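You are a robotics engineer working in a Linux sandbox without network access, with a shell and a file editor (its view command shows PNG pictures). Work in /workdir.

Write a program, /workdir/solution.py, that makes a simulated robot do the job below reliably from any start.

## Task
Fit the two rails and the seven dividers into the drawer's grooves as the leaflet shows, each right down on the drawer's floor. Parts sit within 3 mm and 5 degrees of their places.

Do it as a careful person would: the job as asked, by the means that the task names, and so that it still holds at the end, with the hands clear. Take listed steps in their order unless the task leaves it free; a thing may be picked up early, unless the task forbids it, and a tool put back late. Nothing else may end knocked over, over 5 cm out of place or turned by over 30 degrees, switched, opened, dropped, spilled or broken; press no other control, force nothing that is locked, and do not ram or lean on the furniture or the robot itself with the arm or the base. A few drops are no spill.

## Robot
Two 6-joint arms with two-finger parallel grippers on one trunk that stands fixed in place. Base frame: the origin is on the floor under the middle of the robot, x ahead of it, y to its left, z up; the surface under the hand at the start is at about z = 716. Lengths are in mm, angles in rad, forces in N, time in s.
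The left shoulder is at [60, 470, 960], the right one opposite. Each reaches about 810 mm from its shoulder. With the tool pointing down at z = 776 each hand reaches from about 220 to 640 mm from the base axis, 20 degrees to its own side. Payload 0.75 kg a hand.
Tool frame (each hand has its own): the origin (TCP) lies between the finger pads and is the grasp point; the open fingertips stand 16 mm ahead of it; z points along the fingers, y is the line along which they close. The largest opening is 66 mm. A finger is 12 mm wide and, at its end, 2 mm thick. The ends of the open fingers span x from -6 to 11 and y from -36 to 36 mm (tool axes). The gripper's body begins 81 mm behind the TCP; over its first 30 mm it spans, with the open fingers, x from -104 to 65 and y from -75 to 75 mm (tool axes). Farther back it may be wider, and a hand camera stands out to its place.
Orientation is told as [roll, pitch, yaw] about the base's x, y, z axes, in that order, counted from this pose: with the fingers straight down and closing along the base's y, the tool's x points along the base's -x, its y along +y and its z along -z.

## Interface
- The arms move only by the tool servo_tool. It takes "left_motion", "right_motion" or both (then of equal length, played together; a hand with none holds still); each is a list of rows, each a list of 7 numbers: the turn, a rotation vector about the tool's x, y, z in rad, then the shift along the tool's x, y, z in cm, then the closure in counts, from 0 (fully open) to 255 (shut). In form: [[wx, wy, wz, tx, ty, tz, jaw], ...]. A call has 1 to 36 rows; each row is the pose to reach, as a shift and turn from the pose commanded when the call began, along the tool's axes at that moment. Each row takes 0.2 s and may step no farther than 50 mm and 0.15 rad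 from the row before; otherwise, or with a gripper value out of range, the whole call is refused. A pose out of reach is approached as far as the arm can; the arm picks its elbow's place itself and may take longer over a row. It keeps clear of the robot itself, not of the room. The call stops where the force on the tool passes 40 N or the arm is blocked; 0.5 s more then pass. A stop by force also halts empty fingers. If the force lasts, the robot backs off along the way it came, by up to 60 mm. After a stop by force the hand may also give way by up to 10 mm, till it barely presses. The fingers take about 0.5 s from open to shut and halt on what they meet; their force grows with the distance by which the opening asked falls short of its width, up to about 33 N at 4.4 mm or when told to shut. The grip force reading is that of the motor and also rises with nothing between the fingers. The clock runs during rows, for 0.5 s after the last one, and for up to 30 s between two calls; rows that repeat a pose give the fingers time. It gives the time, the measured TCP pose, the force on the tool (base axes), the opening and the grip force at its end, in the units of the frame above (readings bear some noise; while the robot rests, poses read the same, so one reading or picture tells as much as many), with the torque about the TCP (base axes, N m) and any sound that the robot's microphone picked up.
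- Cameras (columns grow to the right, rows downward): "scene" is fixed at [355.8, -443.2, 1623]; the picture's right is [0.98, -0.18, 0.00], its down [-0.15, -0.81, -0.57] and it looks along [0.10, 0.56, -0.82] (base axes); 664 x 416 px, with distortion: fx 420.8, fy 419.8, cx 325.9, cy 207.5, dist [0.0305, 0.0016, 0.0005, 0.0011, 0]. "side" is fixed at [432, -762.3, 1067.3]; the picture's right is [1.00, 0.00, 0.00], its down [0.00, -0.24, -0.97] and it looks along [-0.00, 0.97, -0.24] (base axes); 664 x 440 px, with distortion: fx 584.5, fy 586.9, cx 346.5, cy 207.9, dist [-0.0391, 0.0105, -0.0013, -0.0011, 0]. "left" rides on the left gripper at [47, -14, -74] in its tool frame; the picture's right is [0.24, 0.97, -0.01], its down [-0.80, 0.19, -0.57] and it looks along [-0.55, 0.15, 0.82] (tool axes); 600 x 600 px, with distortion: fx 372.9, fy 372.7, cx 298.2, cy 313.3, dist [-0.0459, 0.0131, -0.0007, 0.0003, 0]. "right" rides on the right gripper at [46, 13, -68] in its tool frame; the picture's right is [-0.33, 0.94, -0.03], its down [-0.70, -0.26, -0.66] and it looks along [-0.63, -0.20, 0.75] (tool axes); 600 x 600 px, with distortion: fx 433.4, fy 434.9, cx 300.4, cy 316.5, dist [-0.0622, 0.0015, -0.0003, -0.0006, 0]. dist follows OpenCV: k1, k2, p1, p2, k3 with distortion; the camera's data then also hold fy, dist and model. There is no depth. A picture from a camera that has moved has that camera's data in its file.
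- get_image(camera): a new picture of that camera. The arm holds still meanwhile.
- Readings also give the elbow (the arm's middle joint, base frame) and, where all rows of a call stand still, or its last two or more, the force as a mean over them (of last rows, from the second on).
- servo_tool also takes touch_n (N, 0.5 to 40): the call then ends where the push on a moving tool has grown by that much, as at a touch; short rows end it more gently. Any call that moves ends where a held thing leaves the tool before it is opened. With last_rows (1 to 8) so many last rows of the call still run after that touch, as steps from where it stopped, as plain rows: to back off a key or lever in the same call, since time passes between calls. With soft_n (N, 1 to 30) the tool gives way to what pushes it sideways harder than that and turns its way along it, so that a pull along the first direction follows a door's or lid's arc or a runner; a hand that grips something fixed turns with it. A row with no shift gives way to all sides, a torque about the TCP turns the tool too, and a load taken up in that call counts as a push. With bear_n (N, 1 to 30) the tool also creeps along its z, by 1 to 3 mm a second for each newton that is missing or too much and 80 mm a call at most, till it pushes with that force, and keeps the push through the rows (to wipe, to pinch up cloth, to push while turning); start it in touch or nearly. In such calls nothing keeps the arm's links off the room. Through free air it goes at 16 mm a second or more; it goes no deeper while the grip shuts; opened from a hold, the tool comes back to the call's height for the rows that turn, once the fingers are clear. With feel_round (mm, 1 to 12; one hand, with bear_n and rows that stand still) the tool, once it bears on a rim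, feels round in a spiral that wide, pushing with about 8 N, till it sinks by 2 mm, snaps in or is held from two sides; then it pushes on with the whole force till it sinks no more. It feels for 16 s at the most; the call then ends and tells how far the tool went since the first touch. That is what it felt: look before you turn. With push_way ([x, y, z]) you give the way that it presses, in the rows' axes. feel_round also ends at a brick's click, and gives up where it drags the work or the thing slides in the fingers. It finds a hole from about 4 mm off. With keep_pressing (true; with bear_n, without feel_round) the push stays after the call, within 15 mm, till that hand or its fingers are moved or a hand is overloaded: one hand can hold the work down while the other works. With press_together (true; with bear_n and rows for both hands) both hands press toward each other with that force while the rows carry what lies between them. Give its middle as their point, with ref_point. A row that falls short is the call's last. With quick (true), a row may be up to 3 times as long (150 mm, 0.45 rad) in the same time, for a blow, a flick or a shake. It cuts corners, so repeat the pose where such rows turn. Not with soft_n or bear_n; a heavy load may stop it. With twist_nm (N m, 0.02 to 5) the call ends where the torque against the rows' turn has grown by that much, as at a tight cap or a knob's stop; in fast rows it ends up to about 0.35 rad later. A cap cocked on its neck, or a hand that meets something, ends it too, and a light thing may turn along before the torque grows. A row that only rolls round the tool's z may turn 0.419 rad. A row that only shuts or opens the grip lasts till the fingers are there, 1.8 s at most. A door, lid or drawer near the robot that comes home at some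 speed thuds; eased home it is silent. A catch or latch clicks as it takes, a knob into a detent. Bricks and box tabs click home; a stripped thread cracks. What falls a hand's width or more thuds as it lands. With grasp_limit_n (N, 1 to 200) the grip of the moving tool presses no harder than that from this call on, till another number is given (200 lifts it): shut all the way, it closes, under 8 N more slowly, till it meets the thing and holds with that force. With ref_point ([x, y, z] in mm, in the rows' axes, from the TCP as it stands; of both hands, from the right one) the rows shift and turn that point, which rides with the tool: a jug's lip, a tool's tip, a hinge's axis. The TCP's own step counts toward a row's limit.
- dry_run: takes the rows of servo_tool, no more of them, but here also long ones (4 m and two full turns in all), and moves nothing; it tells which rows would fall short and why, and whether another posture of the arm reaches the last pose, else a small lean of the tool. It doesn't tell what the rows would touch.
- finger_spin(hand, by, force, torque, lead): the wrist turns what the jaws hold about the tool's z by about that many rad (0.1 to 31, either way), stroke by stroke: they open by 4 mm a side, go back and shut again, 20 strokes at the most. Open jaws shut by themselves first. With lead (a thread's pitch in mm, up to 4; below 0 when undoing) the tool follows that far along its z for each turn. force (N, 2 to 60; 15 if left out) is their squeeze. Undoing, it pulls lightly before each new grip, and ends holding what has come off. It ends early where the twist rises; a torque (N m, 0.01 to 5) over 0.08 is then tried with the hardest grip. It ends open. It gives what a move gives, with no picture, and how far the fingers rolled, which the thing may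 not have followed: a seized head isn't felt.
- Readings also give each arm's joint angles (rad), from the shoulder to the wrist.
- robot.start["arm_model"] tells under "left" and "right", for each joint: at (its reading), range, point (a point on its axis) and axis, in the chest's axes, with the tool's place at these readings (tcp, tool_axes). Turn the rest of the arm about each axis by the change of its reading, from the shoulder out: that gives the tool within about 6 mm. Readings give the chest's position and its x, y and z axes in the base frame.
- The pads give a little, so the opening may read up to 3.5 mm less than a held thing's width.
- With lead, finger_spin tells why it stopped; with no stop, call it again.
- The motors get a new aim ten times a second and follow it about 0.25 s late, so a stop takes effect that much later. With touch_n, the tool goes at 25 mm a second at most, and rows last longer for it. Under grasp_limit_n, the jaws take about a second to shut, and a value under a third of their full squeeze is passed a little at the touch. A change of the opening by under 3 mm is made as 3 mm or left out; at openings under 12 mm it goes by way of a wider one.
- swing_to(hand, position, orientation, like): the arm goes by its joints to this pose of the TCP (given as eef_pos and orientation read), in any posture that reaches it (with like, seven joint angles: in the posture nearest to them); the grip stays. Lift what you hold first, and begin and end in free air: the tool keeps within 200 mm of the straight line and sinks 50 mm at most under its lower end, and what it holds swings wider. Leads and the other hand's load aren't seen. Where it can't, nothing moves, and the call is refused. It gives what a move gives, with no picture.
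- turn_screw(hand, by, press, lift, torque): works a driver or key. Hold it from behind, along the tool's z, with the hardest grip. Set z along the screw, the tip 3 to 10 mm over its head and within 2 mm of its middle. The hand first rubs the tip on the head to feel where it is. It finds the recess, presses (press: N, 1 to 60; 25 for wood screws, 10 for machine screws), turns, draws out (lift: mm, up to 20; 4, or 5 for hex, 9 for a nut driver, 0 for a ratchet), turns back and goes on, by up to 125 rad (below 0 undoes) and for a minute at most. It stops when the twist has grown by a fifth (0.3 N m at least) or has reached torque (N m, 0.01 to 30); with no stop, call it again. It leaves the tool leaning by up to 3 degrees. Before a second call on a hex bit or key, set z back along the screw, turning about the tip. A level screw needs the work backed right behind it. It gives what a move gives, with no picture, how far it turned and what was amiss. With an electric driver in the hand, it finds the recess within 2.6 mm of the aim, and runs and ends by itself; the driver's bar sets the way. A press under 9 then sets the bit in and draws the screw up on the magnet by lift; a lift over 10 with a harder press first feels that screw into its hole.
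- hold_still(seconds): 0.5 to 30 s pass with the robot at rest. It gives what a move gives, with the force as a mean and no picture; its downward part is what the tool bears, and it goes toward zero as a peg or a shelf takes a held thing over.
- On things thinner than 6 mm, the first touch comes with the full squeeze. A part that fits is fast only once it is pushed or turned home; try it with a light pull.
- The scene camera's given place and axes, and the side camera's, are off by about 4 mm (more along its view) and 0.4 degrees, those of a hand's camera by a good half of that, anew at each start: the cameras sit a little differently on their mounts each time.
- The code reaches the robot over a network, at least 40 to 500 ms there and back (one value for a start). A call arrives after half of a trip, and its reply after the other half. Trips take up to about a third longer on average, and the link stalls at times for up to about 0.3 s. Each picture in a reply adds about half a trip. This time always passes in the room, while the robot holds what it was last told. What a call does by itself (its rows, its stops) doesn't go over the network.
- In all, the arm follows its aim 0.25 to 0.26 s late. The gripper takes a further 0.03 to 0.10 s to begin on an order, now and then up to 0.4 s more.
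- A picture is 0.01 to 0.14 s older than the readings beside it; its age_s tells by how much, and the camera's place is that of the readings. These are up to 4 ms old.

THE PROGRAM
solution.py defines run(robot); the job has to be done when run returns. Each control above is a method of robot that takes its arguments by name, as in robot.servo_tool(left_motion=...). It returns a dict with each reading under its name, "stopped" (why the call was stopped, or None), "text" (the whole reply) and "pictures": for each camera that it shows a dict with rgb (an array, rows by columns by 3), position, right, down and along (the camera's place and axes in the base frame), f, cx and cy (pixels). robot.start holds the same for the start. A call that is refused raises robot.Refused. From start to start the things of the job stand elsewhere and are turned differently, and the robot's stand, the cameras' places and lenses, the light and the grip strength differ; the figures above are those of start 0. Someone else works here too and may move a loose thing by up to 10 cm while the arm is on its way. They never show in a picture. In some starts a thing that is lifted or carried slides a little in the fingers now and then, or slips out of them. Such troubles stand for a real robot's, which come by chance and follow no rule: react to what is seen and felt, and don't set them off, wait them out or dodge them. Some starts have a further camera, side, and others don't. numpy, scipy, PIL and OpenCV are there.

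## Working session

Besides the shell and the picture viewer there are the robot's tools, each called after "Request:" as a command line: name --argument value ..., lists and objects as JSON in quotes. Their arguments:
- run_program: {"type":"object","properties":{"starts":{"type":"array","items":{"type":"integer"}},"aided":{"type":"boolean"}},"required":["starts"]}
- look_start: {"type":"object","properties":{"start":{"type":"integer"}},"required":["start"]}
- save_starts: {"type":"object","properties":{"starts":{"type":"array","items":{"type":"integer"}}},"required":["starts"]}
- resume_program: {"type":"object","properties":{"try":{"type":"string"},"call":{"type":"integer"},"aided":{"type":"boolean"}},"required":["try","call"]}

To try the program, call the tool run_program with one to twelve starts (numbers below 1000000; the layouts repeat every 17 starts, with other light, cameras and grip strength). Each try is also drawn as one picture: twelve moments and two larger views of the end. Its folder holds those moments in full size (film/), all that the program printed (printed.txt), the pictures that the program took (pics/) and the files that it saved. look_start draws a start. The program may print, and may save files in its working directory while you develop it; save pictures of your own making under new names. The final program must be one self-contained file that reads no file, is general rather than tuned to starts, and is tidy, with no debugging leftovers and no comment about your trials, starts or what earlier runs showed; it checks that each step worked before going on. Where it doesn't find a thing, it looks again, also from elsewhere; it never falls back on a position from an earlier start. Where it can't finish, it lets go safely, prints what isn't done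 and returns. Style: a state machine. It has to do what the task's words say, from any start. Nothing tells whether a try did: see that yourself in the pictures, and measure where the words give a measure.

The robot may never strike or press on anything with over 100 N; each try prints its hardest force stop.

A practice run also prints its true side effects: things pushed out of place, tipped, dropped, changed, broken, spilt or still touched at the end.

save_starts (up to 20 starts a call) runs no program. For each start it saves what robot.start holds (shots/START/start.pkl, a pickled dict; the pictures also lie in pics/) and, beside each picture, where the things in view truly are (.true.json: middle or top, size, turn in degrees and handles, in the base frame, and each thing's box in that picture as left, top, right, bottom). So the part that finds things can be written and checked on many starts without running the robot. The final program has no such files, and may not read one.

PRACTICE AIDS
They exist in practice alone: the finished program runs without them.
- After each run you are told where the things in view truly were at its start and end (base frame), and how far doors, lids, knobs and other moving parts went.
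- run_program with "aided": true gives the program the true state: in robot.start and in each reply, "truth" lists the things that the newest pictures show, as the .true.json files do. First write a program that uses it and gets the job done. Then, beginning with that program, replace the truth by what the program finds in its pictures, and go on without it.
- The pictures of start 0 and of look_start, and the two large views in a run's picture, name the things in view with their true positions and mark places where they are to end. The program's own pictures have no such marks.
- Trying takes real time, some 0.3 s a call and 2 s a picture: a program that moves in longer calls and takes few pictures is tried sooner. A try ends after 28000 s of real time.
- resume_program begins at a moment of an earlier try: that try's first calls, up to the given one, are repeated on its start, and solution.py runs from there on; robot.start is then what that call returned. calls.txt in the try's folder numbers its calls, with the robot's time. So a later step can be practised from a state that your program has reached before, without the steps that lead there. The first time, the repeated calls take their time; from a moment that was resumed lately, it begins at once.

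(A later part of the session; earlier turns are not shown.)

View /workdir/view/a.png

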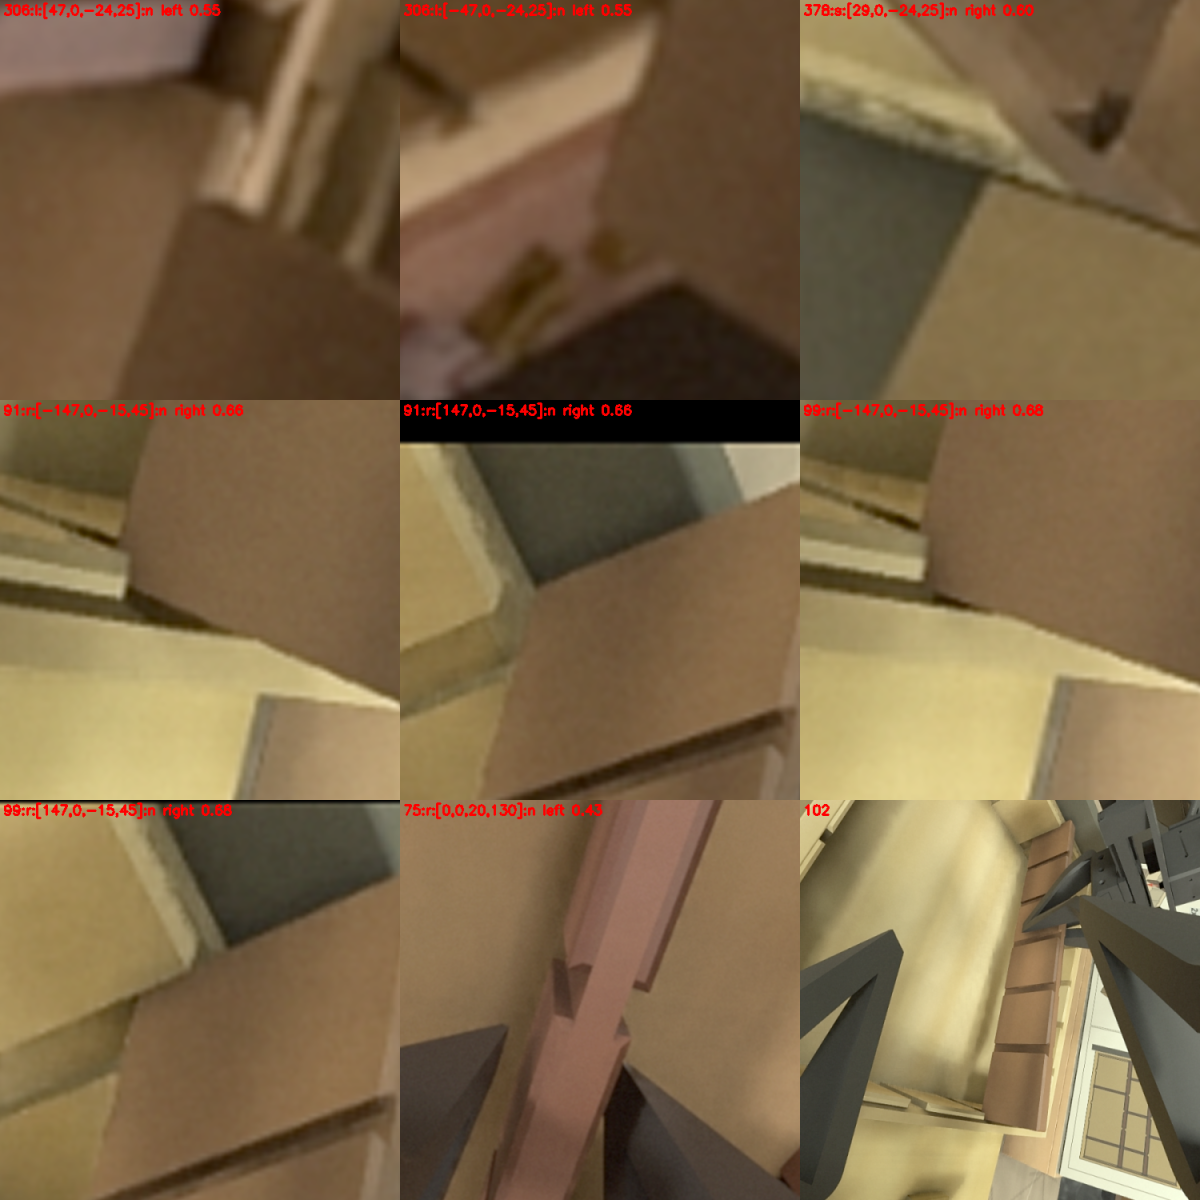

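```bash
cd /workdir && wc -l src/* && cat src/1_base.py
```

```text
  307 src/1_base.py
  241 src/2_vision.py
  270 src/3_arm.py
  177 src/4_world.py
  148 src/5_plan.py
  308 src/6_job.py
 1451 total
"""Fits two grooved rails and seven dividers into the grooves of a drawer.

One Kalman filter holds the places of the drawer and the parts together with the errors of the arms
and cameras; it is fed by matching edge models to the pictures. One arm sets each part in while the
other watches. A part that no single arm can both fetch and fit is stood on the robot's deck and
taken up anew. The job itself is the state machine in class Job.

Lengths are in mm, angles in rad. A pose is a 4 x 4 matrix; a twist is a shift and a rotation vector.
"""
import itertools
from collections import Counter, namedtuple
from functools import cached_property, lru_cache

import cv2
import numpy as np
from scipy.spatial import cKDTree
from scipy.spatial.transform import Rotation

# The kit at its nominal size; its true scale is measured. The drawer's frame has its origin on the
# board under the drawer's middle, y toward the drawer's front and x across it, away from the robot.
# A part's frame has its origin in the part's middle, x along it and z up.
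HALF_WIDTH, HALF_LENGTH = 123.95, 148.44        # to the bottoms of the walls' grooves
WALL, WALL_TOP, FLOOR = 7.8, 67.9, 9.85
BOARD = (163.5, 433.2, 13.5)                    # half width, half length, thickness
PITCH, GROOVE, RAIL_GROOVE = 48.18, 6.5, 12.0
CHAMFER, CHAMFER_DROP = 2.0, 1.7
RAIL_X, RAIL_CORE = (-24.07, 41.44), 2.5
HEIGHT = 48.0
SIZES = {"rail": (294.5, 11.5, HEIGHT), "long": (95.0, 6.0, HEIGHT),
         "short": (58.6, 6.0, HEIGHT), "medium": (78.0, 6.0, HEIGHT)}

# The leaflet's steps: kind of part, lane (from the robot's side) and groove (from the drawer's front).
LEAFLET = (("rail", 1, None), ("rail", 0, None), ("long", 0, 2), ("long", 0, 5), ("short", 1, 1),
           ("short", 1, 3), ("short", 1, 5), ("medium", 2, 2), ("medium", 2, 4))

TABLE_ABOUT = 716.0
DECK_TOP, DECK_FRONT = 833.0, 175.0             # the robot's own platform between its arms
OPEN = 65.9

RANDOM = np.random.default_rng(0)


class Dropped(Exception):
    """The part has left the fingers."""


class Hindered(Exception):
    """A motion cannot be made."""


# ------------------------------------------------------------------------------------------ poses

def pose(shift=(0, 0, 0), turn=(0, 0, 0)):
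    result = np.eye(4)
    result[:3, :3] = cv2.Rodrigues(np.array(turn, float))[0]
    result[:3, 3] = shift
    return result


def pose_from_axes(position, axes):
    left, _, right = np.linalg.svd(np.transpose(axes))
    result = pose(position)
    result[:3, :3] = left @ right
    return result


def inverse(place):
    result = np.eye(4)
    result[:3, :3] = place[:3, :3].T
    result[:3, 3] = -place[:3, 3] @ place[:3, :3]
    return result


def apply(place, points):
    return np.asarray(points) @ place[:3, :3].T + place[:3, 3]


def raised(place, height):
    return pose((0, 0, height)) @ place


def twist(place):
    return np.r_[place[:3, 3], Rotation.from_matrix(place[:3, :3]).as_rotvec()]


def twisted(place, by):
    return place @ pose(by[:3], by[3:])


def adjoint(place):
    result = np.zeros((6, 6))
    result[:3, :3] = result[3:, 3:] = place[:3, :3]
    result[:3, 3:] = np.cross(place[:3, 3], place[:3, :3].T).T
    return result


def unit(vectors):
    return vectors / (np.linalg.norm(vectors, axis=-1, keepdims=True) + 1e-12)


HALF_TURNS = (pose(), pose(turn=(0, 0, np.pi)))


# ----------------------------------------------------------------------------------------- shapes

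def corners(low, high):
    return np.array(list(itertools.product(*zip(low, high))), float)


def lattice(block, spacing):
    """Points all over the surface of a block that is given by its eight corners."""
    block = block.reshape(2, 2, 2, 3)
    shares = []
    for axis in range(3):
        length = np.linalg.norm(np.diff(block, axis=axis), axis=-1).max()
        share = np.linspace(0, 1, int(np.ceil(length / spacing)) + 1)
        shares.append(np.c_[1 - share, share])
    points = np.einsum("ai,bj,ck,ijkx->abcx", *shares, block)
    outside = np.ones(points.shape[:3], bool)
    outside[1:-1, 1:-1, 1:-1] = False
    return points[outside]


def screened(eye, points, boxes):
    """For each point, whether a box lies between it and the eye; all in the boxes' frame."""
    rays = (points - eye).astype(np.float32)
    rays[np.abs(rays) < 1e-6] = 1e-6
    low, high = (boxes[:, 0] + 0.03 - eye).astype(np.float32), (boxes[:, 1] - 0.03 - eye).astype(np.float32)
    enter, leave = np.float32(0), np.float32(1)
    for axis in range(3):
        a, b = low[:, axis] / rays[:, axis, None], high[:, axis] / rays[:, axis, None]
        enter, leave = np.maximum(enter, np.minimum(a, b)), np.minimum(leave, np.maximum(a, b))
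    return (enter < leave).any(1)


class Shape:
    """Edges to match, solids that hide edges, and the coarser boxes that an arm must keep off."""

    def __init__(self):
        self.edges, self.solids, self.bulk = np.empty((0, 2, 3)), np.empty((0, 2, 3)), np.empty((0, 2, 3))

    def add_line(self, *points):
        self.edges = np.r_[self.edges, list(zip(points, points[1:]))]

    def add_solid(self, a, b):
        self.solids = np.r_[self.solids, [np.sort([a, b], axis=0)]]

    def add_bulk(self, a, b):
        self.bulk = np.r_[self.bulk, [np.sort([a, b], axis=0)]]

    def add_frame(self, low, high):
        for a, b in itertools.combinations(np.unique(corners(low, high), axis=0), 2):
            if np.count_nonzero(a - b) == 1:
                self.add_line(a, b)

    def add_block(self, low, high):
        self.add_frame(low, high)
        self.add_solid(low, high)
        self.add_bulk(low, high)

    def add_grooved_face(self, axis, root, face, half, grooves, width, foot, top):
        """The chamfered lands between upright grooves, standing out from root to face along an axis."""
        def point(depth, along, z):
            return (along, depth, z) if axis else (depth, along, z)

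        crest, shoulder = face + np.sign(root - face) * CHAMFER, top - CHAMFER_DROP
        ends = [-half] + [groove + side * width / 2 for groove in grooves for side in (-1, 1)] + [half]
        for a, b in zip(ends[::2], ends[1::2]):
            self.add_frame(point(face, a, foot), point(face, b, shoulder))
            self.add_line(point(crest, a + CHAMFER, top), point(crest, b - CHAMFER, top))
            for end, inset in ((a, a + CHAMFER), (b, b - CHAMFER)):
                self.add_line(point(root, end, foot), point(root, end, shoulder), point(face, end, shoulder),
                              point(crest, inset, top), point(root, inset, top))
            self.add_solid(point(root, a, foot), point(face, b, shoulder))
            self.add_solid(point(root, a + CHAMFER, shoulder - 1), point(crest, b - CHAMFER, top))


def drawer_shape():
    shape = Shape()
    width, length = HALF_WIDTH + WALL, HALF_LENGTH + WALL
    side_face, end_face, lead_in = HALF_WIDTH - 3.55, HALF_LENGTH - 4.05, 2.2
    shape.add_frame((-width, -length, 0), (width, length, WALL_TOP))
    shape.add_frame((-HALF_WIDTH, -HALF_LENGTH - lead_in, WALL_TOP), (HALF_WIDTH, HALF_LENGTH + lead_in, WALL_TOP))
    shape.add_solid((-width, -length, 0), (width, length, FLOOR))
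    shape.add_bulk((-width, -length, 0), (width, length, FLOOR))
    shape.add_block((-143.9, length, 0), (143.9, length + 18, 96.3))
    shape.add_bulk((-16, length, 32), (16, length + 46, 64))
    shape.add_block(np.negative(BOARD), (*BOARD[:2], 0))
    for side in (-1, 1):
        shape.add_solid((side * HALF_WIDTH, -length, 0), (side * width, length, WALL_TOP))
        shape.add_solid((-width, side * HALF_LENGTH, 0), (width, side * length, WALL_TOP - lead_in))
        shape.add_solid((-width, side * (HALF_LENGTH + lead_in), 0), (width, side * length, WALL_TOP))
        shape.add_bulk((side * side_face, -length, 0), (side * width, length, WALL_TOP))
        shape.add_bulk((-width, side * end_face, 0), (width, side * length, WALL_TOP))
        shape.add_grooved_face(0, side * HALF_WIDTH, side * side_face, HALF_LENGTH,
                               PITCH * np.arange(-2, 3), GROOVE, FLOOR, WALL_TOP)
        shape.add_grooved_face(1, side * HALF_LENGTH, side * end_face, HALF_WIDTH,
                               RAIL_X, RAIL_GROOVE, FLOOR, WALL_TOP)
    return shape


def part_shape(kind):
    shape = Shape()
    half = np.array(SIZES[kind]) / 2
    if kind != "rail":
        shape.add_block(-half, half)
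        return shape
    length, face, top = half
    grooves = PITCH * np.arange(-2, 3)
    shape.add_solid((-length, -RAIL_CORE, -top), (length, RAIL_CORE, top))
    shape.add_bulk(-half, half)
    for side in (-1, 1):
        shape.add_grooved_face(1, side * RAIL_CORE, side * face, length, grooves, GROOVE, -top, top)
        shape.add_line((side * length, -RAIL_CORE, top), (side * length, RAIL_CORE, top))
        shape.add_line((side * length, -face, -top), (side * length, face, -top))
        for groove in grooves:
            shape.add_line((groove - GROOVE / 2, side * RAIL_CORE, top), (groove + GROOVE / 2, side * RAIL_CORE, top))
    return shape


SHAPES = {kind: part_shape(kind) for kind in SIZES}


# --------------------------------------------------------------------------------------- estimate

class Belief:
    """An extended Kalman filter. Its members keep their own means and own a span of the state each."""

    SIZE = 128

    def __init__(self):
        self.covariance = np.zeros((self.SIZE, self.SIZE))
        self.members = []

    def enrol(self, member, spread):
        first = self.members[-1].span.stop if self.members else 0
        member.span = slice(first, first + len(spread))
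        self.members.append(member)
        self.loosen(member, spread)

    def loosen(self, member, spread, keep=1.0):
        """Scales the member's errors by keep and adds new ones to them."""
        keep = np.broadcast_to(keep, len(spread))
        self.covariance[member.span] *= keep[:, None]
        self.covariance[:, member.span] *= keep
        self.covariance[member.span, member.span] += np.diag(np.square(spread))

    def fuse(self, predict, fit):
        """Takes in a fitted pose; predict gives the expected pose and its derivative by the state."""
        done = np.zeros(self.SIZE)
        for _ in range(3):
            expected, slope = predict()
            cross = self.covariance @ slope.T
            gain = cross @ np.linalg.inv(np.eye(6) + fit.information @ slope @ cross)
            step = gain @ (fit.information @ (twist(inverse(expected) @ fit.view) + slope @ done) + fit.pull)
            for member in self.members:
                member.correct((step - done)[member.span])
            done = step
        self.covariance -= gain @ fit.information @ cross.T
        self.covariance = (self.covariance + self.covariance.T) / 2


class Scale:
    """The kit's true size over its nominal one."""

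    def __init__(self, belief):
        self.value = 1.0
        belief.enrol(self, [0.03])

    def correct(self, step):
        self.value *= np.exp(step[0])


class Frame:
    """An uncertain pose on a parent: another frame, an arm's tool, or None for the robot's base."""

    def __init__(self, belief):
        self.belief, self.parent, self.local = belief, None, pose()
        belief.enrol(self, np.zeros(6))

    def put(self, parent, local, spread):
        self.parent, self.local = parent, local
        self.belief.loosen(self, spread, keep=0.0)

    def loosen(self, spread):
        self.belief.loosen(self, spread)

    def correct(self, step):
        self.local = twisted(self.local, step)

    @property
    def place(self):
        return self.parent.place @ self.local if self.parent else self.local

    def slope(self):
        """The derivative of the frame's twist in the base frame by the state."""
        result = self.parent.slope() if self.parent else np.zeros((6, Belief.SIZE))
        result[:, self.span] = adjoint(self.place)
        return result


class Body(Frame):
    def __init__(self, belief, kind, shape):
        super().__init__(belief)
        self.kind, self.shape, self.known = kind, shape, False
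```

```bash
cd /workdir && cat src/2_vision.py
```

```text
# ----------------------------------------------------------------------------------------- vision
# A view is a body's pose in a camera's frame, in units of the kit's scale.

Outline = namedtuple("Outline", "points ways edge step")
Fit = namedtuple("Fit", "view information pull support count merit")


def stated_place(data):
    return pose_from_axes(data["position"], [data["right"], data["down"], data["along"]])


class Camera(Frame):
    def __init__(self, belief, name, data, arm=None):
        super().__init__(belief)
        self.name = name
        self.size = np.array(data["rgb"].shape[1::-1])
        self.focal = np.float32([data["f"], data.get("fy", data["f"])])
        self.centre = np.float32([data["cx"], data["cy"]])
        self.distortion = np.float32(data.get("dist", np.zeros(5)))
        self.mount = inverse(arm.start_place) @ stated_place(data) if arm else stated_place(data)
        self.put(arm, self.mount, (2.5, 2.5, 3, .005, .005, .005) if arm else (4, 4, 7, .007, .007, .007))

    def project(self, points):
        depth = np.maximum(points[..., 2], 1e-2)
        x, y = points[..., 0] / depth, points[..., 1] / depth
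        k1, k2, p1, p2, _ = self.distortion
        square = np.minimum(x * x + y * y, 2.5)
        gain = 1 + square * (k1 + k2 * square) + 2 * (p1 * y.clip(-2, 2) + p2 * x.clip(-2, 2))
        return np.stack([x * gain + p2 * square, y * gain + p1 * square], -1) * self.focal + self.centre

    def rays(self, pixels):
        plain = (pixels - self.centre) / self.focal
        return np.c_[cv2.undistortPoints(plain[:, None], np.eye(3), self.distortion)[:, 0], np.ones(len(pixels))]

    def shows(self, points, hidden):
        pixels = self.project(points)
        inside = (points[:, 2] > 10) & (pixels > 3).all(1) & (pixels < self.size - 4).all(1)
        column, row = pixels[inside].astype(int).T
        inside[inside] = ~hidden[row, column]
        return inside

    def covered_by(self, clouds):
        """The pixels that convex clouds of points, given in the base frame, cover."""
        mask = np.zeros(self.size[::-1], np.uint8)
        into_camera = inverse(self.place)
        for cloud in clouds:
            points = apply(into_camera, cloud)
            points = points[points[:, 2] > 5]
            if len(points) > 2:
                cv2.fillConvexPoly(mask, cv2.convexHull(self.project(points).astype(np.int32)), 1)
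        return cv2.dilate(mask, np.ones((5, 5), np.uint8)) > 0


class Picture:
    """The edge points of a picture, and the matching of shapes to them."""

    BINS = 12

    def __init__(self, camera, rgb, hidden):
        self.camera, self.rgb, self.hidden, self.place = camera, rgb, hidden, camera.place
        smooth = cv2.GaussianBlur(rgb.astype(np.float32), (0, 0), 0.9)
        dx, dy = cv2.Scharr(smooth, -1, 1, 0) / 32, cv2.Scharr(smooth, -1, 0, 1) / 32
        xx, yy, xy = (dx * dx).sum(2), (dy * dy).sum(2), (dx * dy).sum(2)
        total, cos2, sin2 = (cv2.GaussianBlur(term, (0, 0), 1.3) for term in (xx + yy, xx - yy, 2 * xy))
        angle = np.arctan2(sin2, cos2) / 2
        nx, ny = np.cos(angle), np.sin(angle)
        steep = np.sqrt(np.maximum(xx * nx * nx + yy * ny * ny + 2 * xy * nx * ny, 0))
        y, x = np.indices(steep.shape, np.float32)
        far_back, back, ahead, far_ahead = (cv2.remap(steep, x + k * nx, y + k * ny, cv2.INTER_LINEAR)
                                            for k in (-3, -1, 1, 3))
        sharp, grain = steep - np.minimum(far_back, far_ahead), np.median(steep)
        crest = (steep > ahead) & (steep >= back) & (np.hypot(cos2, sin2) > 0.7 * total) & ~hidden
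        crest &= sharp > np.maximum(0.35 * steep, max(2.2 * grain, 1.2))
        crest[:3] = crest[-3:] = crest[:, :3] = crest[:, -3:] = False
        offset = 0.5 * (back - ahead)[crest] / (back - 2 * steep + ahead)[crest]
        self.normals = np.c_[nx[crest], ny[crest]].astype(float)
        self.pixels = np.c_[x[crest], y[crest]] + self.normals * offset[:, None]
        self.strength = sharp[crest] / (sharp[crest] + max(4 * grain, 3.0))

    @cached_property
    def distances(self):
        """Quarter pixels to the nearest edge point of each direction; for all, and for strong ones."""
        angle = np.arctan2(self.normals[:, 1], self.normals[:, 0])
        column, row = np.rint(self.pixels).astype(int).T
        result = np.empty((self.BINS, *self.hidden.shape, 2), np.uint8)
        for way, (level, least) in itertools.product(range(self.BINS), enumerate((0, 0.65))):
            chosen = (np.abs(np.sin(angle - way * np.pi / self.BINS)) < 0.25) & (self.strength > least)
            blank = np.ones(self.hidden.shape, np.uint8)
            blank[row[chosen], column[chosen]] = 0
            result[way, ..., level] = np.minimum(cv2.distanceTransform(blank, cv2.DIST_L2, 3), 63) * 4
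        result[:, [0, -1]] = result[:, :, [0, -1]] = 255
        return result

    def outline(self, shape, view, screens=(), spacing=2.0):
        """Points along the shape's edges that would show; screens are pairs of a view and its boxes."""
        starts, spans = shape.edges[:, 0], shape.edges[:, 1] - shape.edges[:, 0]
        middles = apply(view, starts + spans / 2)
        across = np.linalg.norm(np.cross(unit(middles), spans @ view[:3, :3].T), axis=1)
        seen_length = across * self.camera.focal[0] / np.maximum(np.linalg.norm(middles, axis=1), 60)
        counts = np.where(seen_length > 3, np.rint(seen_length / spacing), 0).astype(int)
        edge = np.repeat(np.arange(len(counts)), counts)
        share = (np.arange(len(edge)) - (np.cumsum(counts) - counts)[edge] + 0.5) / counts[edge]
        points = starts[edge] + spans[edge] * share[:, None]
        placed = apply(view, points)
        shown = self.camera.shows(placed, self.hidden)
        for screen_view, boxes in ((view, shape.solids), *screens):
            back = inverse(screen_view)
            shown[shown] = ~screened(back[:3, 3], apply(back, placed[shown]), boxes)
        edge = edge[shown]
        return Outline(points[shown], unit(spans)[edge], edge, np.linalg.norm(spans[edge], axis=1) / counts[edge])

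    def trace(self, outline, view):
        """The outline's pixels and normals, and how a twist of the body moves each along its normal."""
        placed = apply(view, outline.points)
        pixels = self.camera.project(placed)
        flow = (self.camera.project(placed[:, None] + 0.01 * view[:3, :3].T) - pixels[:, None]) / 0.01
        normals = unit(np.einsum("ni,nij->nj", outline.ways, flow))[:, ::-1] * (-1, 1)
        by_shift = np.einsum("nij,nj->ni", flow, normals)
        return pixels, normals, np.c_[by_shift, np.cross(outline.points, by_shift)]

    def support(self, outline, view, twists, blur):
        """For each twist of the view and each point of the outline: how near an edge lies, 0 to 1."""
        normals = self.trace(outline, view)[1]
        way = np.rint(np.arctan2(normals[:, 1], normals[:, 0]) / np.pi * self.BINS).astype(int) % self.BINS
        turns = (view[:3, :3] @ Rotation.from_rotvec(twists[:, 3:]).as_matrix()).astype(np.float32)
        shifts = apply(view, twists[:, None, :3]).astype(np.float32)
        pixels = self.camera.project(outline.points.astype(np.float32) @ turns.transpose(0, 2, 1) + shifts)
        pixels = np.rint(pixels).clip(0, self.camera.size - 1).astype(int)
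        nearness = np.exp(-0.5 * (np.arange(256, dtype=np.float32) / (4 * blur)) ** 2) / 2
        found = nearness[self.distances[way, pixels[..., 1], pixels[..., 0]]]
        return found[..., 0] + found[..., 1]

    def search(self, outline, view, prior):
        """A few distinct twists within the prior that lay the outline on edges, found coarse to fine."""
        few = RANDOM.permutation(len(outline.points))[:250]
        outline = Outline(*(field[few] for field in outline))
        slopes = self.trace(outline, view)[2]
        metric, firmness = slopes.T @ slopes / len(slopes), np.linalg.inv(prior)
        spread = np.sqrt(np.trace(metric @ prior))
        seeds, scatter, blur = np.zeros((1, 6)), 1.5 * prior, np.clip(spread / 2.5, 1.2, 14)
        while spread > 0.8 and blur > 0.8:
            steps = RANDOM.normal(size=(int(np.clip(200 * spread, 400, 3000)), 6)) @ np.linalg.cholesky(scatter).T
            trials = np.r_[seeds, np.resize(seeds, steps.shape) + steps]
            merit = self.support(outline, view, trials, blur).mean(1) - 0.003 * (trials @ firmness * trials).sum(1)
            trials, seeds = trials[np.argsort(-merit)[:150]], []
            while len(trials) and len(seeds) < 6:
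                seeds.append(trials[0])
                apart = trials - trials[0]
                trials = trials[(apart @ metric * apart).sum(1) > (blur + 1) ** 2]
            seeds, scatter, blur = np.array(seeds), np.linalg.inv(4 * metric / blur ** 2 + 2 * firmness), 0.7 * blur
        return seeds[:3]

    def pair_up(self, pixels, normals, radius):
        """Edge points near traced ones: their indices, those of their partners, and the gaps."""
        def keys(spots, ways):
            return np.c_[spots, reach * 1.5 * (ways[:, 0] ** 2 - ways[:, 1] ** 2), reach * 3 * ways.prod(1)]

        reach = radius + 2.5
        near = np.flatnonzero(((self.pixels > pixels.min(0) - reach) & (self.pixels < pixels.max(0) + reach)).all(1))
        partners = cKDTree(keys(pixels, normals)).query(keys(self.pixels[near], self.normals[near]), k=4,
                                                        distance_upper_bound=1.1 * reach)[1]
        near, partners = near[partners[:, 0] < len(pixels)], partners[partners[:, 0] < len(pixels)]
        partners = np.where(partners < len(pixels), partners, partners[:, :1])
        gaps = ((self.pixels[near, None] - pixels[partners]) * normals[partners]).sum(2)
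        best = np.arange(len(near)), np.abs(gaps).argmin(1)
        partners, gaps = partners[best], gaps[best]
        good = (np.abs(gaps) < radius) & (np.abs((self.normals[near] * normals[partners]).sum(1)) > 0.965)
        return near[good], partners[good], gaps[good]

    def refine(self, outline, view, offset, prior):
        """Draws the outline onto the edge points by least squares. Errors along one edge are shared."""
        firmness = np.linalg.inv(prior)
        depth = np.linalg.norm(apply(view, outline.points), axis=1)
        shared = 0.15 ** 2 + (0.1 * self.camera.focal[0] / depth) ** 2
        for radius in (3.0, 2.0, 1.5, 1.5, 1.5):
            fitted = twisted(view, offset)
            pixels, normals, slopes = self.trace(outline, fitted)
            found, partners, gaps = self.pair_up(pixels, normals, radius)
            weights, edge = self.strength[found] * (1 - (gaps / radius) ** 2) ** 2, outline.edge[partners]
            weights = weights / (0.5 ** 2 + shared[partners] * 2 * np.bincount(outline.edge)[edge])
            information = slopes[partners].T * weights @ slopes[partners]
            pull = slopes[partners].T @ (weights * gaps)
            offset = offset + np.linalg.solve(information + firmness, pull - firmness @ offset)
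        support = self.support(outline, view, offset[None], 1.2).mean()
        return Fit(fitted, information, pull, support, len(depth), support - 0.003 * offset @ firmness @ offset)

    def match(self, shape, view, prior, screens=()):
        """The best fit of the shape about the given view, or None where too little would show to be sure."""
        prior = prior + np.diag([1e-4] * 3 + [1e-9] * 3)
        outline = self.outline(shape, view, screens)
        slopes = self.trace(outline, view)[2]
        if len(slopes) < 20 or len(slopes) < 15 * np.sqrt((slopes @ prior * slopes).sum(1).mean()):
            return None
        fits = []
        for offset in self.search(outline, view, prior):
            if offset.any():
                outline = self.outline(shape, twisted(view, offset), screens)
            if len(outline.points) >= 20:
                fits.append(self.refine(outline, view, offset, prior))
        return max(fits, key=lambda fit: fit.merit, default=None)

    def cast(self, plane):
        """The edge points cast onto a plane's z = 0: rows of x, y and the stroke that each stands for."""
        eye = inverse(plane) @ self.place
        rays = [self.camera.rays(self.pixels + k * self.normals[:, ::-1] * (-1, 1)) @ eye[:3, :3].T for k in (0, 1)]
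        down = unit(rays[0])[:, 2] < -0.3
        here, there = (eye[:2, 3] - ray[down, :2] * eye[2, 3] / ray[down, 2:] for ray in rays)
        return np.c_[here, there - here]


def rectangles(pictures, plane, reach, size, cell, yaws):
    """Poses in the plane, best first, at which the pictures show the sides of a rectangle."""
    strokes = np.concatenate([picture.cast(plane) for picture in pictures])
    reach = reach + size[0] / 2
    strokes = strokes[np.hypot(*strokes[:, :2].T) < reach - cell]
    angles, lengths = np.arctan2(strokes[:, 3], strokes[:, 2]), np.hypot(*strokes[:, 2:].T)
    cells, halves = int(2 * reach / cell) + 1, np.rint(np.array(size) / (2 * cell)).astype(int)
    peaks = []
    for yaw in yaws:
        turn = pose(turn=(0, 0, yaw))
        index = np.rint((strokes[:, :2] @ turn[:2, :2] + reach) / cell).astype(int)
        score = np.zeros((cells, cells), np.float32)
        for along, across in ((0, 1), (1, 0)):
            chosen = np.abs(np.sin(angles - yaw - along * np.pi / 2)) < 0.15
            ink = np.bincount(index[chosen, across] * cells + index[chosen, along], lengths[chosen] / cell, cells ** 2)
            ink = cv2.GaussianBlur(ink.reshape(cells, cells).astype(np.float32), (3, 3), 0)
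            side = np.sqrt(np.abs(cv2.boxFilter(np.minimum(ink, len(pictures) / 2), -1,
                                                (2 * int(halves[along]) + 1, 1), normalize=False)))
            both = np.roll(side, halves[across], 0) + np.roll(side, -halves[across], 0)
            score += both if along else both.T
        tops = np.argwhere((score == cv2.dilate(score, np.ones((9, 9), np.uint8))) & (score > 0.4 * score.max()))
        peaks += [(score[i, j], i, j, turn) for i, j in tops]
    kept = []
    for _, i, j, turn in sorted(peaks, key=lambda peak: -peak[0]):
        place = turn @ pose((i * cell - reach, j * cell - reach, 0))
        if all((np.abs(apply(back, place[:3, 3])[:2]) > (8 * cell, 5 * cell)).any() or abs(back[1, :3] @ place[:3, 0]) > 0.4
               for back in kept):
            kept.append(inverse(place))
            yield plane @ place
```

```bash
cd /workdir && cat src/3_arm.py
```

```text
# ------------------------------------------------------------------------------------------- arms

Obstacles = namedtuple("Obstacles", "turns shifts halves margins")


def obstacles_from(items):
    """Packs triples of a pose, boxes in its frame and the margin to keep from them."""
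    backs, halves, margins = [], [], []
    for place, boxes, margin in items:
        for low, high in np.asarray(boxes, float):
            backs.append(inverse(place @ pose((low + high) / 2)))
            halves.append((high - low) / 2)
            margins.append(margin)
    backs = np.float32(backs)
    return Obstacles(backs[:, :3, :3], backs[:, :3, 3:], np.float32(halves)[..., None], np.float32(margins)[:, None])


def gaps_to(obstacles, points):
    """Each point's distance from the nearest obstacle, less that obstacle's margin."""
    beyond = np.maximum(np.abs(obstacles.turns @ np.float32(points.T) + obstacles.shifts) - obstacles.halves, 0)
    return (np.sqrt((beyond * beyond).sum(1)) - obstacles.margins).min(0)


@lru_cache(maxsize=None)
def finger_clouds(opening):
    """The fingers as convex clouds of points in the tool's frame."""
    sections = ((16, -3.5, 8.5, 2), (-14, -10, 15.5, 11), (-40, -16, 22, 21), (-48, -20, 29, 27), (-81, -24, 29, 27))
    clouds = []
    for side, pair in itertools.product((-1, 1), zip(sections, sections[1:])):
        block = [(x, side * (opening / 2 + y), z) for z, back, front, thick in pair
                 for x in (back, front) for y in (0, thick)]
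        clouds.append(lattice(np.array(block), 6 if pair[0][0] > 0 else 12))
    return clouds


class Arm:
    """An arm's geometry, the errors of its readings, and its motion.

    Its joints are waist, shoulder, elbow, forearm roll, wrist bend and wrist roll. The true angles
    differ from those read by an offset, a sag under the arm's weight and a play that comes and goes.
    """

    AXES = (2, 1, 1, 0, 1, 0)
    FLANGE = pose(turn=(0, np.pi / 2, 0))
    LOWEST, HIGHEST = np.array([-2.4, -2.2, 0.36, -2.7, 0.3, -2.85]), np.array([2.4, 0.3, 2.5, 2.7, 2.02, 2.85])
    PLAY = np.array([1.0, 1.0, 1.2, 2.0, 1.5, 2.5]) * 1e-3
    FINGERTIP = np.array([2.5, 0, 16])

    def __init__(self, robot, side, belief):
        self.robot, self.side, self.belief = robot, side, belief
        model = robot.start["arm_model"][side]
        pivots = np.array([*model["point"], model["tcp"]])[[1, 3, 5, 7]] + np.round(robot.start["chest position"])
        upper, fore, self.hand_length = np.linalg.norm(np.diff(pivots, axis=0), axis=1)
        self.shoulder, self.lengths = pivots[0], (upper, fore)
        self.start_place = pose_from_axes(pivots[3], model["tool_axes"])
        self.errors = np.zeros((3, 6))
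        belief.enrol(self, np.r_[.025, .02, .02, .05, .05, .05, 0, .002, .002, .008, .008, .008, self.PLAY])
        self.camera = Camera(belief, side, robot.start["pictures"][side], self)
        self.read = self.solve(self.start_place)
        self.opening, self.closure, self.held, self.aim = robot.start[side + "_grip_width"], 0.0, None, None
        lens = self.camera.mount[:3, 3]
        self.links = ((1, [[(0, -45, -35), (upper + 30, 45, 85)]], 50),
                      (2, [[(0, -40, -30), (fore + 20, 40, 30)]], 40),
                      (6, [[(-24, -75, -112), (24, 75, -81)], [(-32, -40, -200), (32, 40, -112)],
                           [(-115, -30, -160), (-24, 30, -88)], [lens - (16, 16, 26), lens + (22, 16, 6)]], 18))
        self.link_clouds = [(link, lattice(corners(*box), spacing))
                            for link, boxes, spacing in self.links for box in boxes]
        # How far each joint's aim must lead it: by its load, by friction against its heading, and a rest.
        self.heading = np.zeros(6)
        self.lead = np.c_[np.zeros(6), [.004, .009, .008, .004, .0015, .004], np.zeros(6)]
        self.lead_covariance = np.tile(np.diag([.002, .003, .003]) ** 2, (6, 1, 1))

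    # geometry

    def frames(self, joints):
        """The poses of the six links and of the tool."""
        offsets = (0, 0, *self.lengths, 0, 0)
        result = [pose(self.shoulder)]
        for angle, axis, offset in zip(joints, self.AXES, offsets):
            result.append(result[-1] @ pose((offset, 0, 0), [angle * (k == axis) for k in range(3)]))
        return np.array([*result[1:], result[-1] @ pose((self.hand_length, 0, 0)) @ self.FLANGE])

    def tool(self, joints):
        return self.frames(joints)[6]

    def solve(self, place):
        upper, fore = self.lengths
        x, y, z = wrist = place[:3, 3] - self.hand_length * place[:3, 2] - self.shoulder
        elbow = np.arccos(np.clip((wrist @ wrist - upper ** 2 - fore ** 2) / (2 * upper * fore), -1, 1))
        waist = np.arctan2(y, x)
        lift = -np.arctan2(z, np.hypot(x, y)) - np.arctan2(fore * np.sin(elbow), upper + fore * np.cos(elbow))
        rest = pose(turn=(0, -lift - elbow, 0)) @ pose(turn=(0, 0, -waist)) @ place @ self.FLANGE.T
        return np.array([waist, lift, elbow, np.arctan2(rest[1, 0], -rest[2, 0]),
                         np.arccos(np.clip(rest[0, 0], -1, 1)), np.arctan2(rest[0, 1], rest[0, 2])])

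    def reach(self, place, slack=0.0):
        """The true joint angles for a pose of the tool, or None where it is beyond the arm."""
        joints = self.solve(place)
        read = joints - self.errors[0]
        return joints if (read > self.LOWEST - slack).all() and (read < self.HIGHEST + slack).all() else None

    def loads(self, joints):
        """The torques of the arm's own weight, in N m."""
        frames = self.frames(joints)
        result = np.zeros(6)
        for weight, link, centre in ((7.8, 1, (200, 0, 0)), (7.3, 2, (180, 0, 0)), (8.8, 6, (-12, 0, -120))):
            for joint, axis in enumerate(self.AXES[:link + 1]):
                lever = apply(frames[link], centre) - frames[joint, :3, 3]
                result[joint] += weight * (lever[0] * frames[joint, 1, axis] - lever[1] * frames[joint, 0, axis])
        return result / 1000

    def clouds(self, joints, opening):
        """The fingers and the other links as two lists of convex clouds of points in the base frame."""
        frames = self.frames(joints)
        return ([apply(frames[6], cloud) for cloud in finger_clouds(round(opening))],
                [apply(frames[link], cloud) for link, cloud in self.link_clouds])

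    def boxes(self, joints):
        """The arm as pairs of a pose and boxes in its frame."""
        frames = self.frames(joints)
        fingers = [(cloud.min(0), cloud.max(0)) for cloud in finger_clouds(round(self.opening))]
        return [(frames[6], np.array(fingers))] + [(frames[link], np.array(boxes)) for link, boxes, _ in self.links]

    def clearance(self, joints, opening, obstacles, cargo=None):
        """The least room between the obstacles and the arm; cargo are further points on the tool."""
        fingers, links = self.clouds(joints, opening)
        if cargo is not None:
            fingers.append(apply(self.tool(joints), cargo))
        return min(gaps_to(obstacles, np.concatenate(fingers)).min() - 1.5,
                   gaps_to(obstacles, np.concatenate(links)).min() - 6)

    # estimate

    def error(self, joints):
        return self.errors[0] + self.errors[1] * self.loads(joints) + self.errors[2]

    @property
    def joints(self):
        return self.read + self.errors[0] + self.errors[1] * self.read_loads + self.errors[2]

    @cached_property
    def read_loads(self):
        return self.loads(self.read)

    @property
    def place(self):
        return self.tool(self.joints)

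    def slope(self):
        frames = self.frames(self.joints)
        axes = frames[range(6), :3, self.AXES]
        by_joint = np.c_[np.cross(frames[:6, :3, 3], axes), axes].T
        result = np.zeros((6, Belief.SIZE))
        result[:, self.span] = np.c_[by_joint, by_joint * self.read_loads, by_joint]
        return result

    def correct(self, step):
        self.errors += step.reshape(3, 6)

    def note_place(self, place):
        """Takes in a reading of the tool's pose. The farther the arm went, the more its play changed."""
        read = self.solve(place)
        keep = np.exp(-np.sqrt(np.abs(read - self.read).max() / 0.6))
        self.errors[2] *= keep
        self.belief.loosen(self, np.r_[np.zeros(12), self.PLAY * np.sqrt(1 - keep ** 2)], np.repeat([1, 1, keep], 6))
        self.read, self.read_loads = read, self.loads(read + self.errors[0])

    def stated(self, reply):
        turn = Rotation.from_euler("xyz", reply[self.side + "_orientation"]).as_rotvec()
        return pose(reply[self.side + "_eef_pos"], turn) @ pose(turn=(0, np.pi, 0))

    def note(self, reply):
        self.note_place(self.stated(reply))
        self.opening = reply[self.side + "_grip_width"]

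    # motion

    def take_aim(self):
        """Rows count from the commanded pose; this makes it known, by commanding the present one."""
        reply = self.robot.hold_still(seconds=0.5)
        self.aim = self.stated(reply)
        try:
            reply = self.robot.swing_to(hand=self.side, position=reply[self.side + "_eef_pos"],
                                        orientation=reply[self.side + "_orientation"],
                                        like=reply[self.side + "_joint angles"])
        except self.robot.Refused:
            log('swing refused')  #dbg
            self.lead_covariance[:, 2, 2] += 0.02 ** 2
        self.note(reply)

    def send(self, aims):
        """Plays the aims, one a row, at the present closure."""
        for first in range(0, len(aims), 36):
            batch, back = aims[first:first + 36], inverse(self.aim)
            steps = [twist(back @ aim) for aim in batch]
            rows = [np.r_[step[3:], step[:3] / 10, self.closure].tolist() for step in steps]
            try:
                reply = self.robot.servo_tool(**{self.side + "_motion": rows})
            except self.robot.Refused as refusal:
                raise Hindered(f"a motion was refused: {refusal}") from refusal
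            self.note(reply)
            astray = np.linalg.norm(self.stated(reply)[:3, 3] - batch[-1][:3, 3]) > 45
            self.aim = None if reply["stopped"] or astray or "out of reach" in reply["text"] else batch[-1]
            if self.held and self.opening < 1.5:
                raise Dropped()
            if self.aim is None:
                raise Hindered(f"the {self.side} arm was stopped: {reply['stopped']}")

    def lead_terms(self, read, share=1.0):
        return np.c_[self.loads(read), share * self.heading, np.ones(6)]

    def learn_lead(self, travel):
        terms = self.lead_terms(self.read)
        self.lead_covariance[:, 2, 2] += np.clip(0.3 * travel, 0.001, 0.003) ** 2
        cross = np.einsum("jab,jb->ja", self.lead_covariance, terms)
        gain = cross / ((cross * terms).sum(1) + 0.001 ** 2)[:, None]
        self.lead += gain * (self.solve(self.aim) - self.read - (self.lead * terms).sum(1))[:, None]
        self.lead_covariance -= gain[:, :, None] * cross[:, None]

    def drive(self, waypoints, pace, free=True):
        """Goes through true joint angles at pace mm a row; free tells that nothing is touched."""
        def aim_for(read, share=1.0):
            return self.tool(read + (self.lead * self.lead_terms(read, share)).sum(1))

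        if self.aim is None:
            self.take_aim()
        origin = here = self.read
        aims = []
        for waypoint in waypoints:
            step = waypoint - self.error(waypoint) - here
            self.heading = np.where(np.abs(step) > 5e-4, np.sign(step), self.heading)
            tools = [self.tool(here + share * step) for share in np.linspace(0, 1, 7)]
            moves = np.array([twist(inverse(a) @ b) for a, b in zip(tools, tools[1:])])
            extent = max(6 * np.linalg.norm(moves[:, :3], axis=1).max(),
                         6 * 330 * np.linalg.norm(moves[:, 3:], axis=1).max(), 250 * np.abs(step).max())
            count = int(np.ceil(extent / pace))
            aims = aims or [aim_for(here, 0.7)]
            aims += [aim_for(here + step * k / count) for k in range(1, count + 1)]
            here = here + step
        self.send(aims + aims[-1:])
        rec('drive', side=self.side, origin=origin, goal=here, aim=self.solve(self.aim), read=self.read, heading=self.heading, lead=self.lead.copy(), free=free, err=self.tool(self.read)[:3, 3] - self.tool(here)[:3, 3], n=len(aims))  #dbg
        if free:
            self.learn_lead(np.abs(here - origin).max())

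    def glide(self, *places, pace=10.0, free=True):
        """Moves the tool along straight lines through the given poses."""
        waypoints, here = [], self.place
        for place in places:
            step = twist(inverse(here) @ place)
            count = int(np.linalg.norm(step * (1, 1, 1, 200, 200, 200)) / pace) + 1
            waypoints += [self.reach(twisted(here, step * k / count), slack=0.15) for k in range(1, count + 1)]
            here = place
        if any(waypoint is None for waypoint in waypoints):
            raise Hindered(f"the {self.side} arm does not reach")
        self.drive(waypoints, 1.5 * pace, free)

    def settle(self, place, within):
        """Goes to a pose in free air, and corrects until the tool is that near."""
        for _ in range(5):
            self.glide(place)
            if np.linalg.norm(twist(inverse(self.place) @ place) * (1, 1, 1, 60, 60, 60)) < within:
                return

    def grip(self, opening):
        if self.aim is None:
            self.take_aim()
        self.closure = 255 * (1 - opening / OPEN)
        self.send([self.aim] * 3)
```

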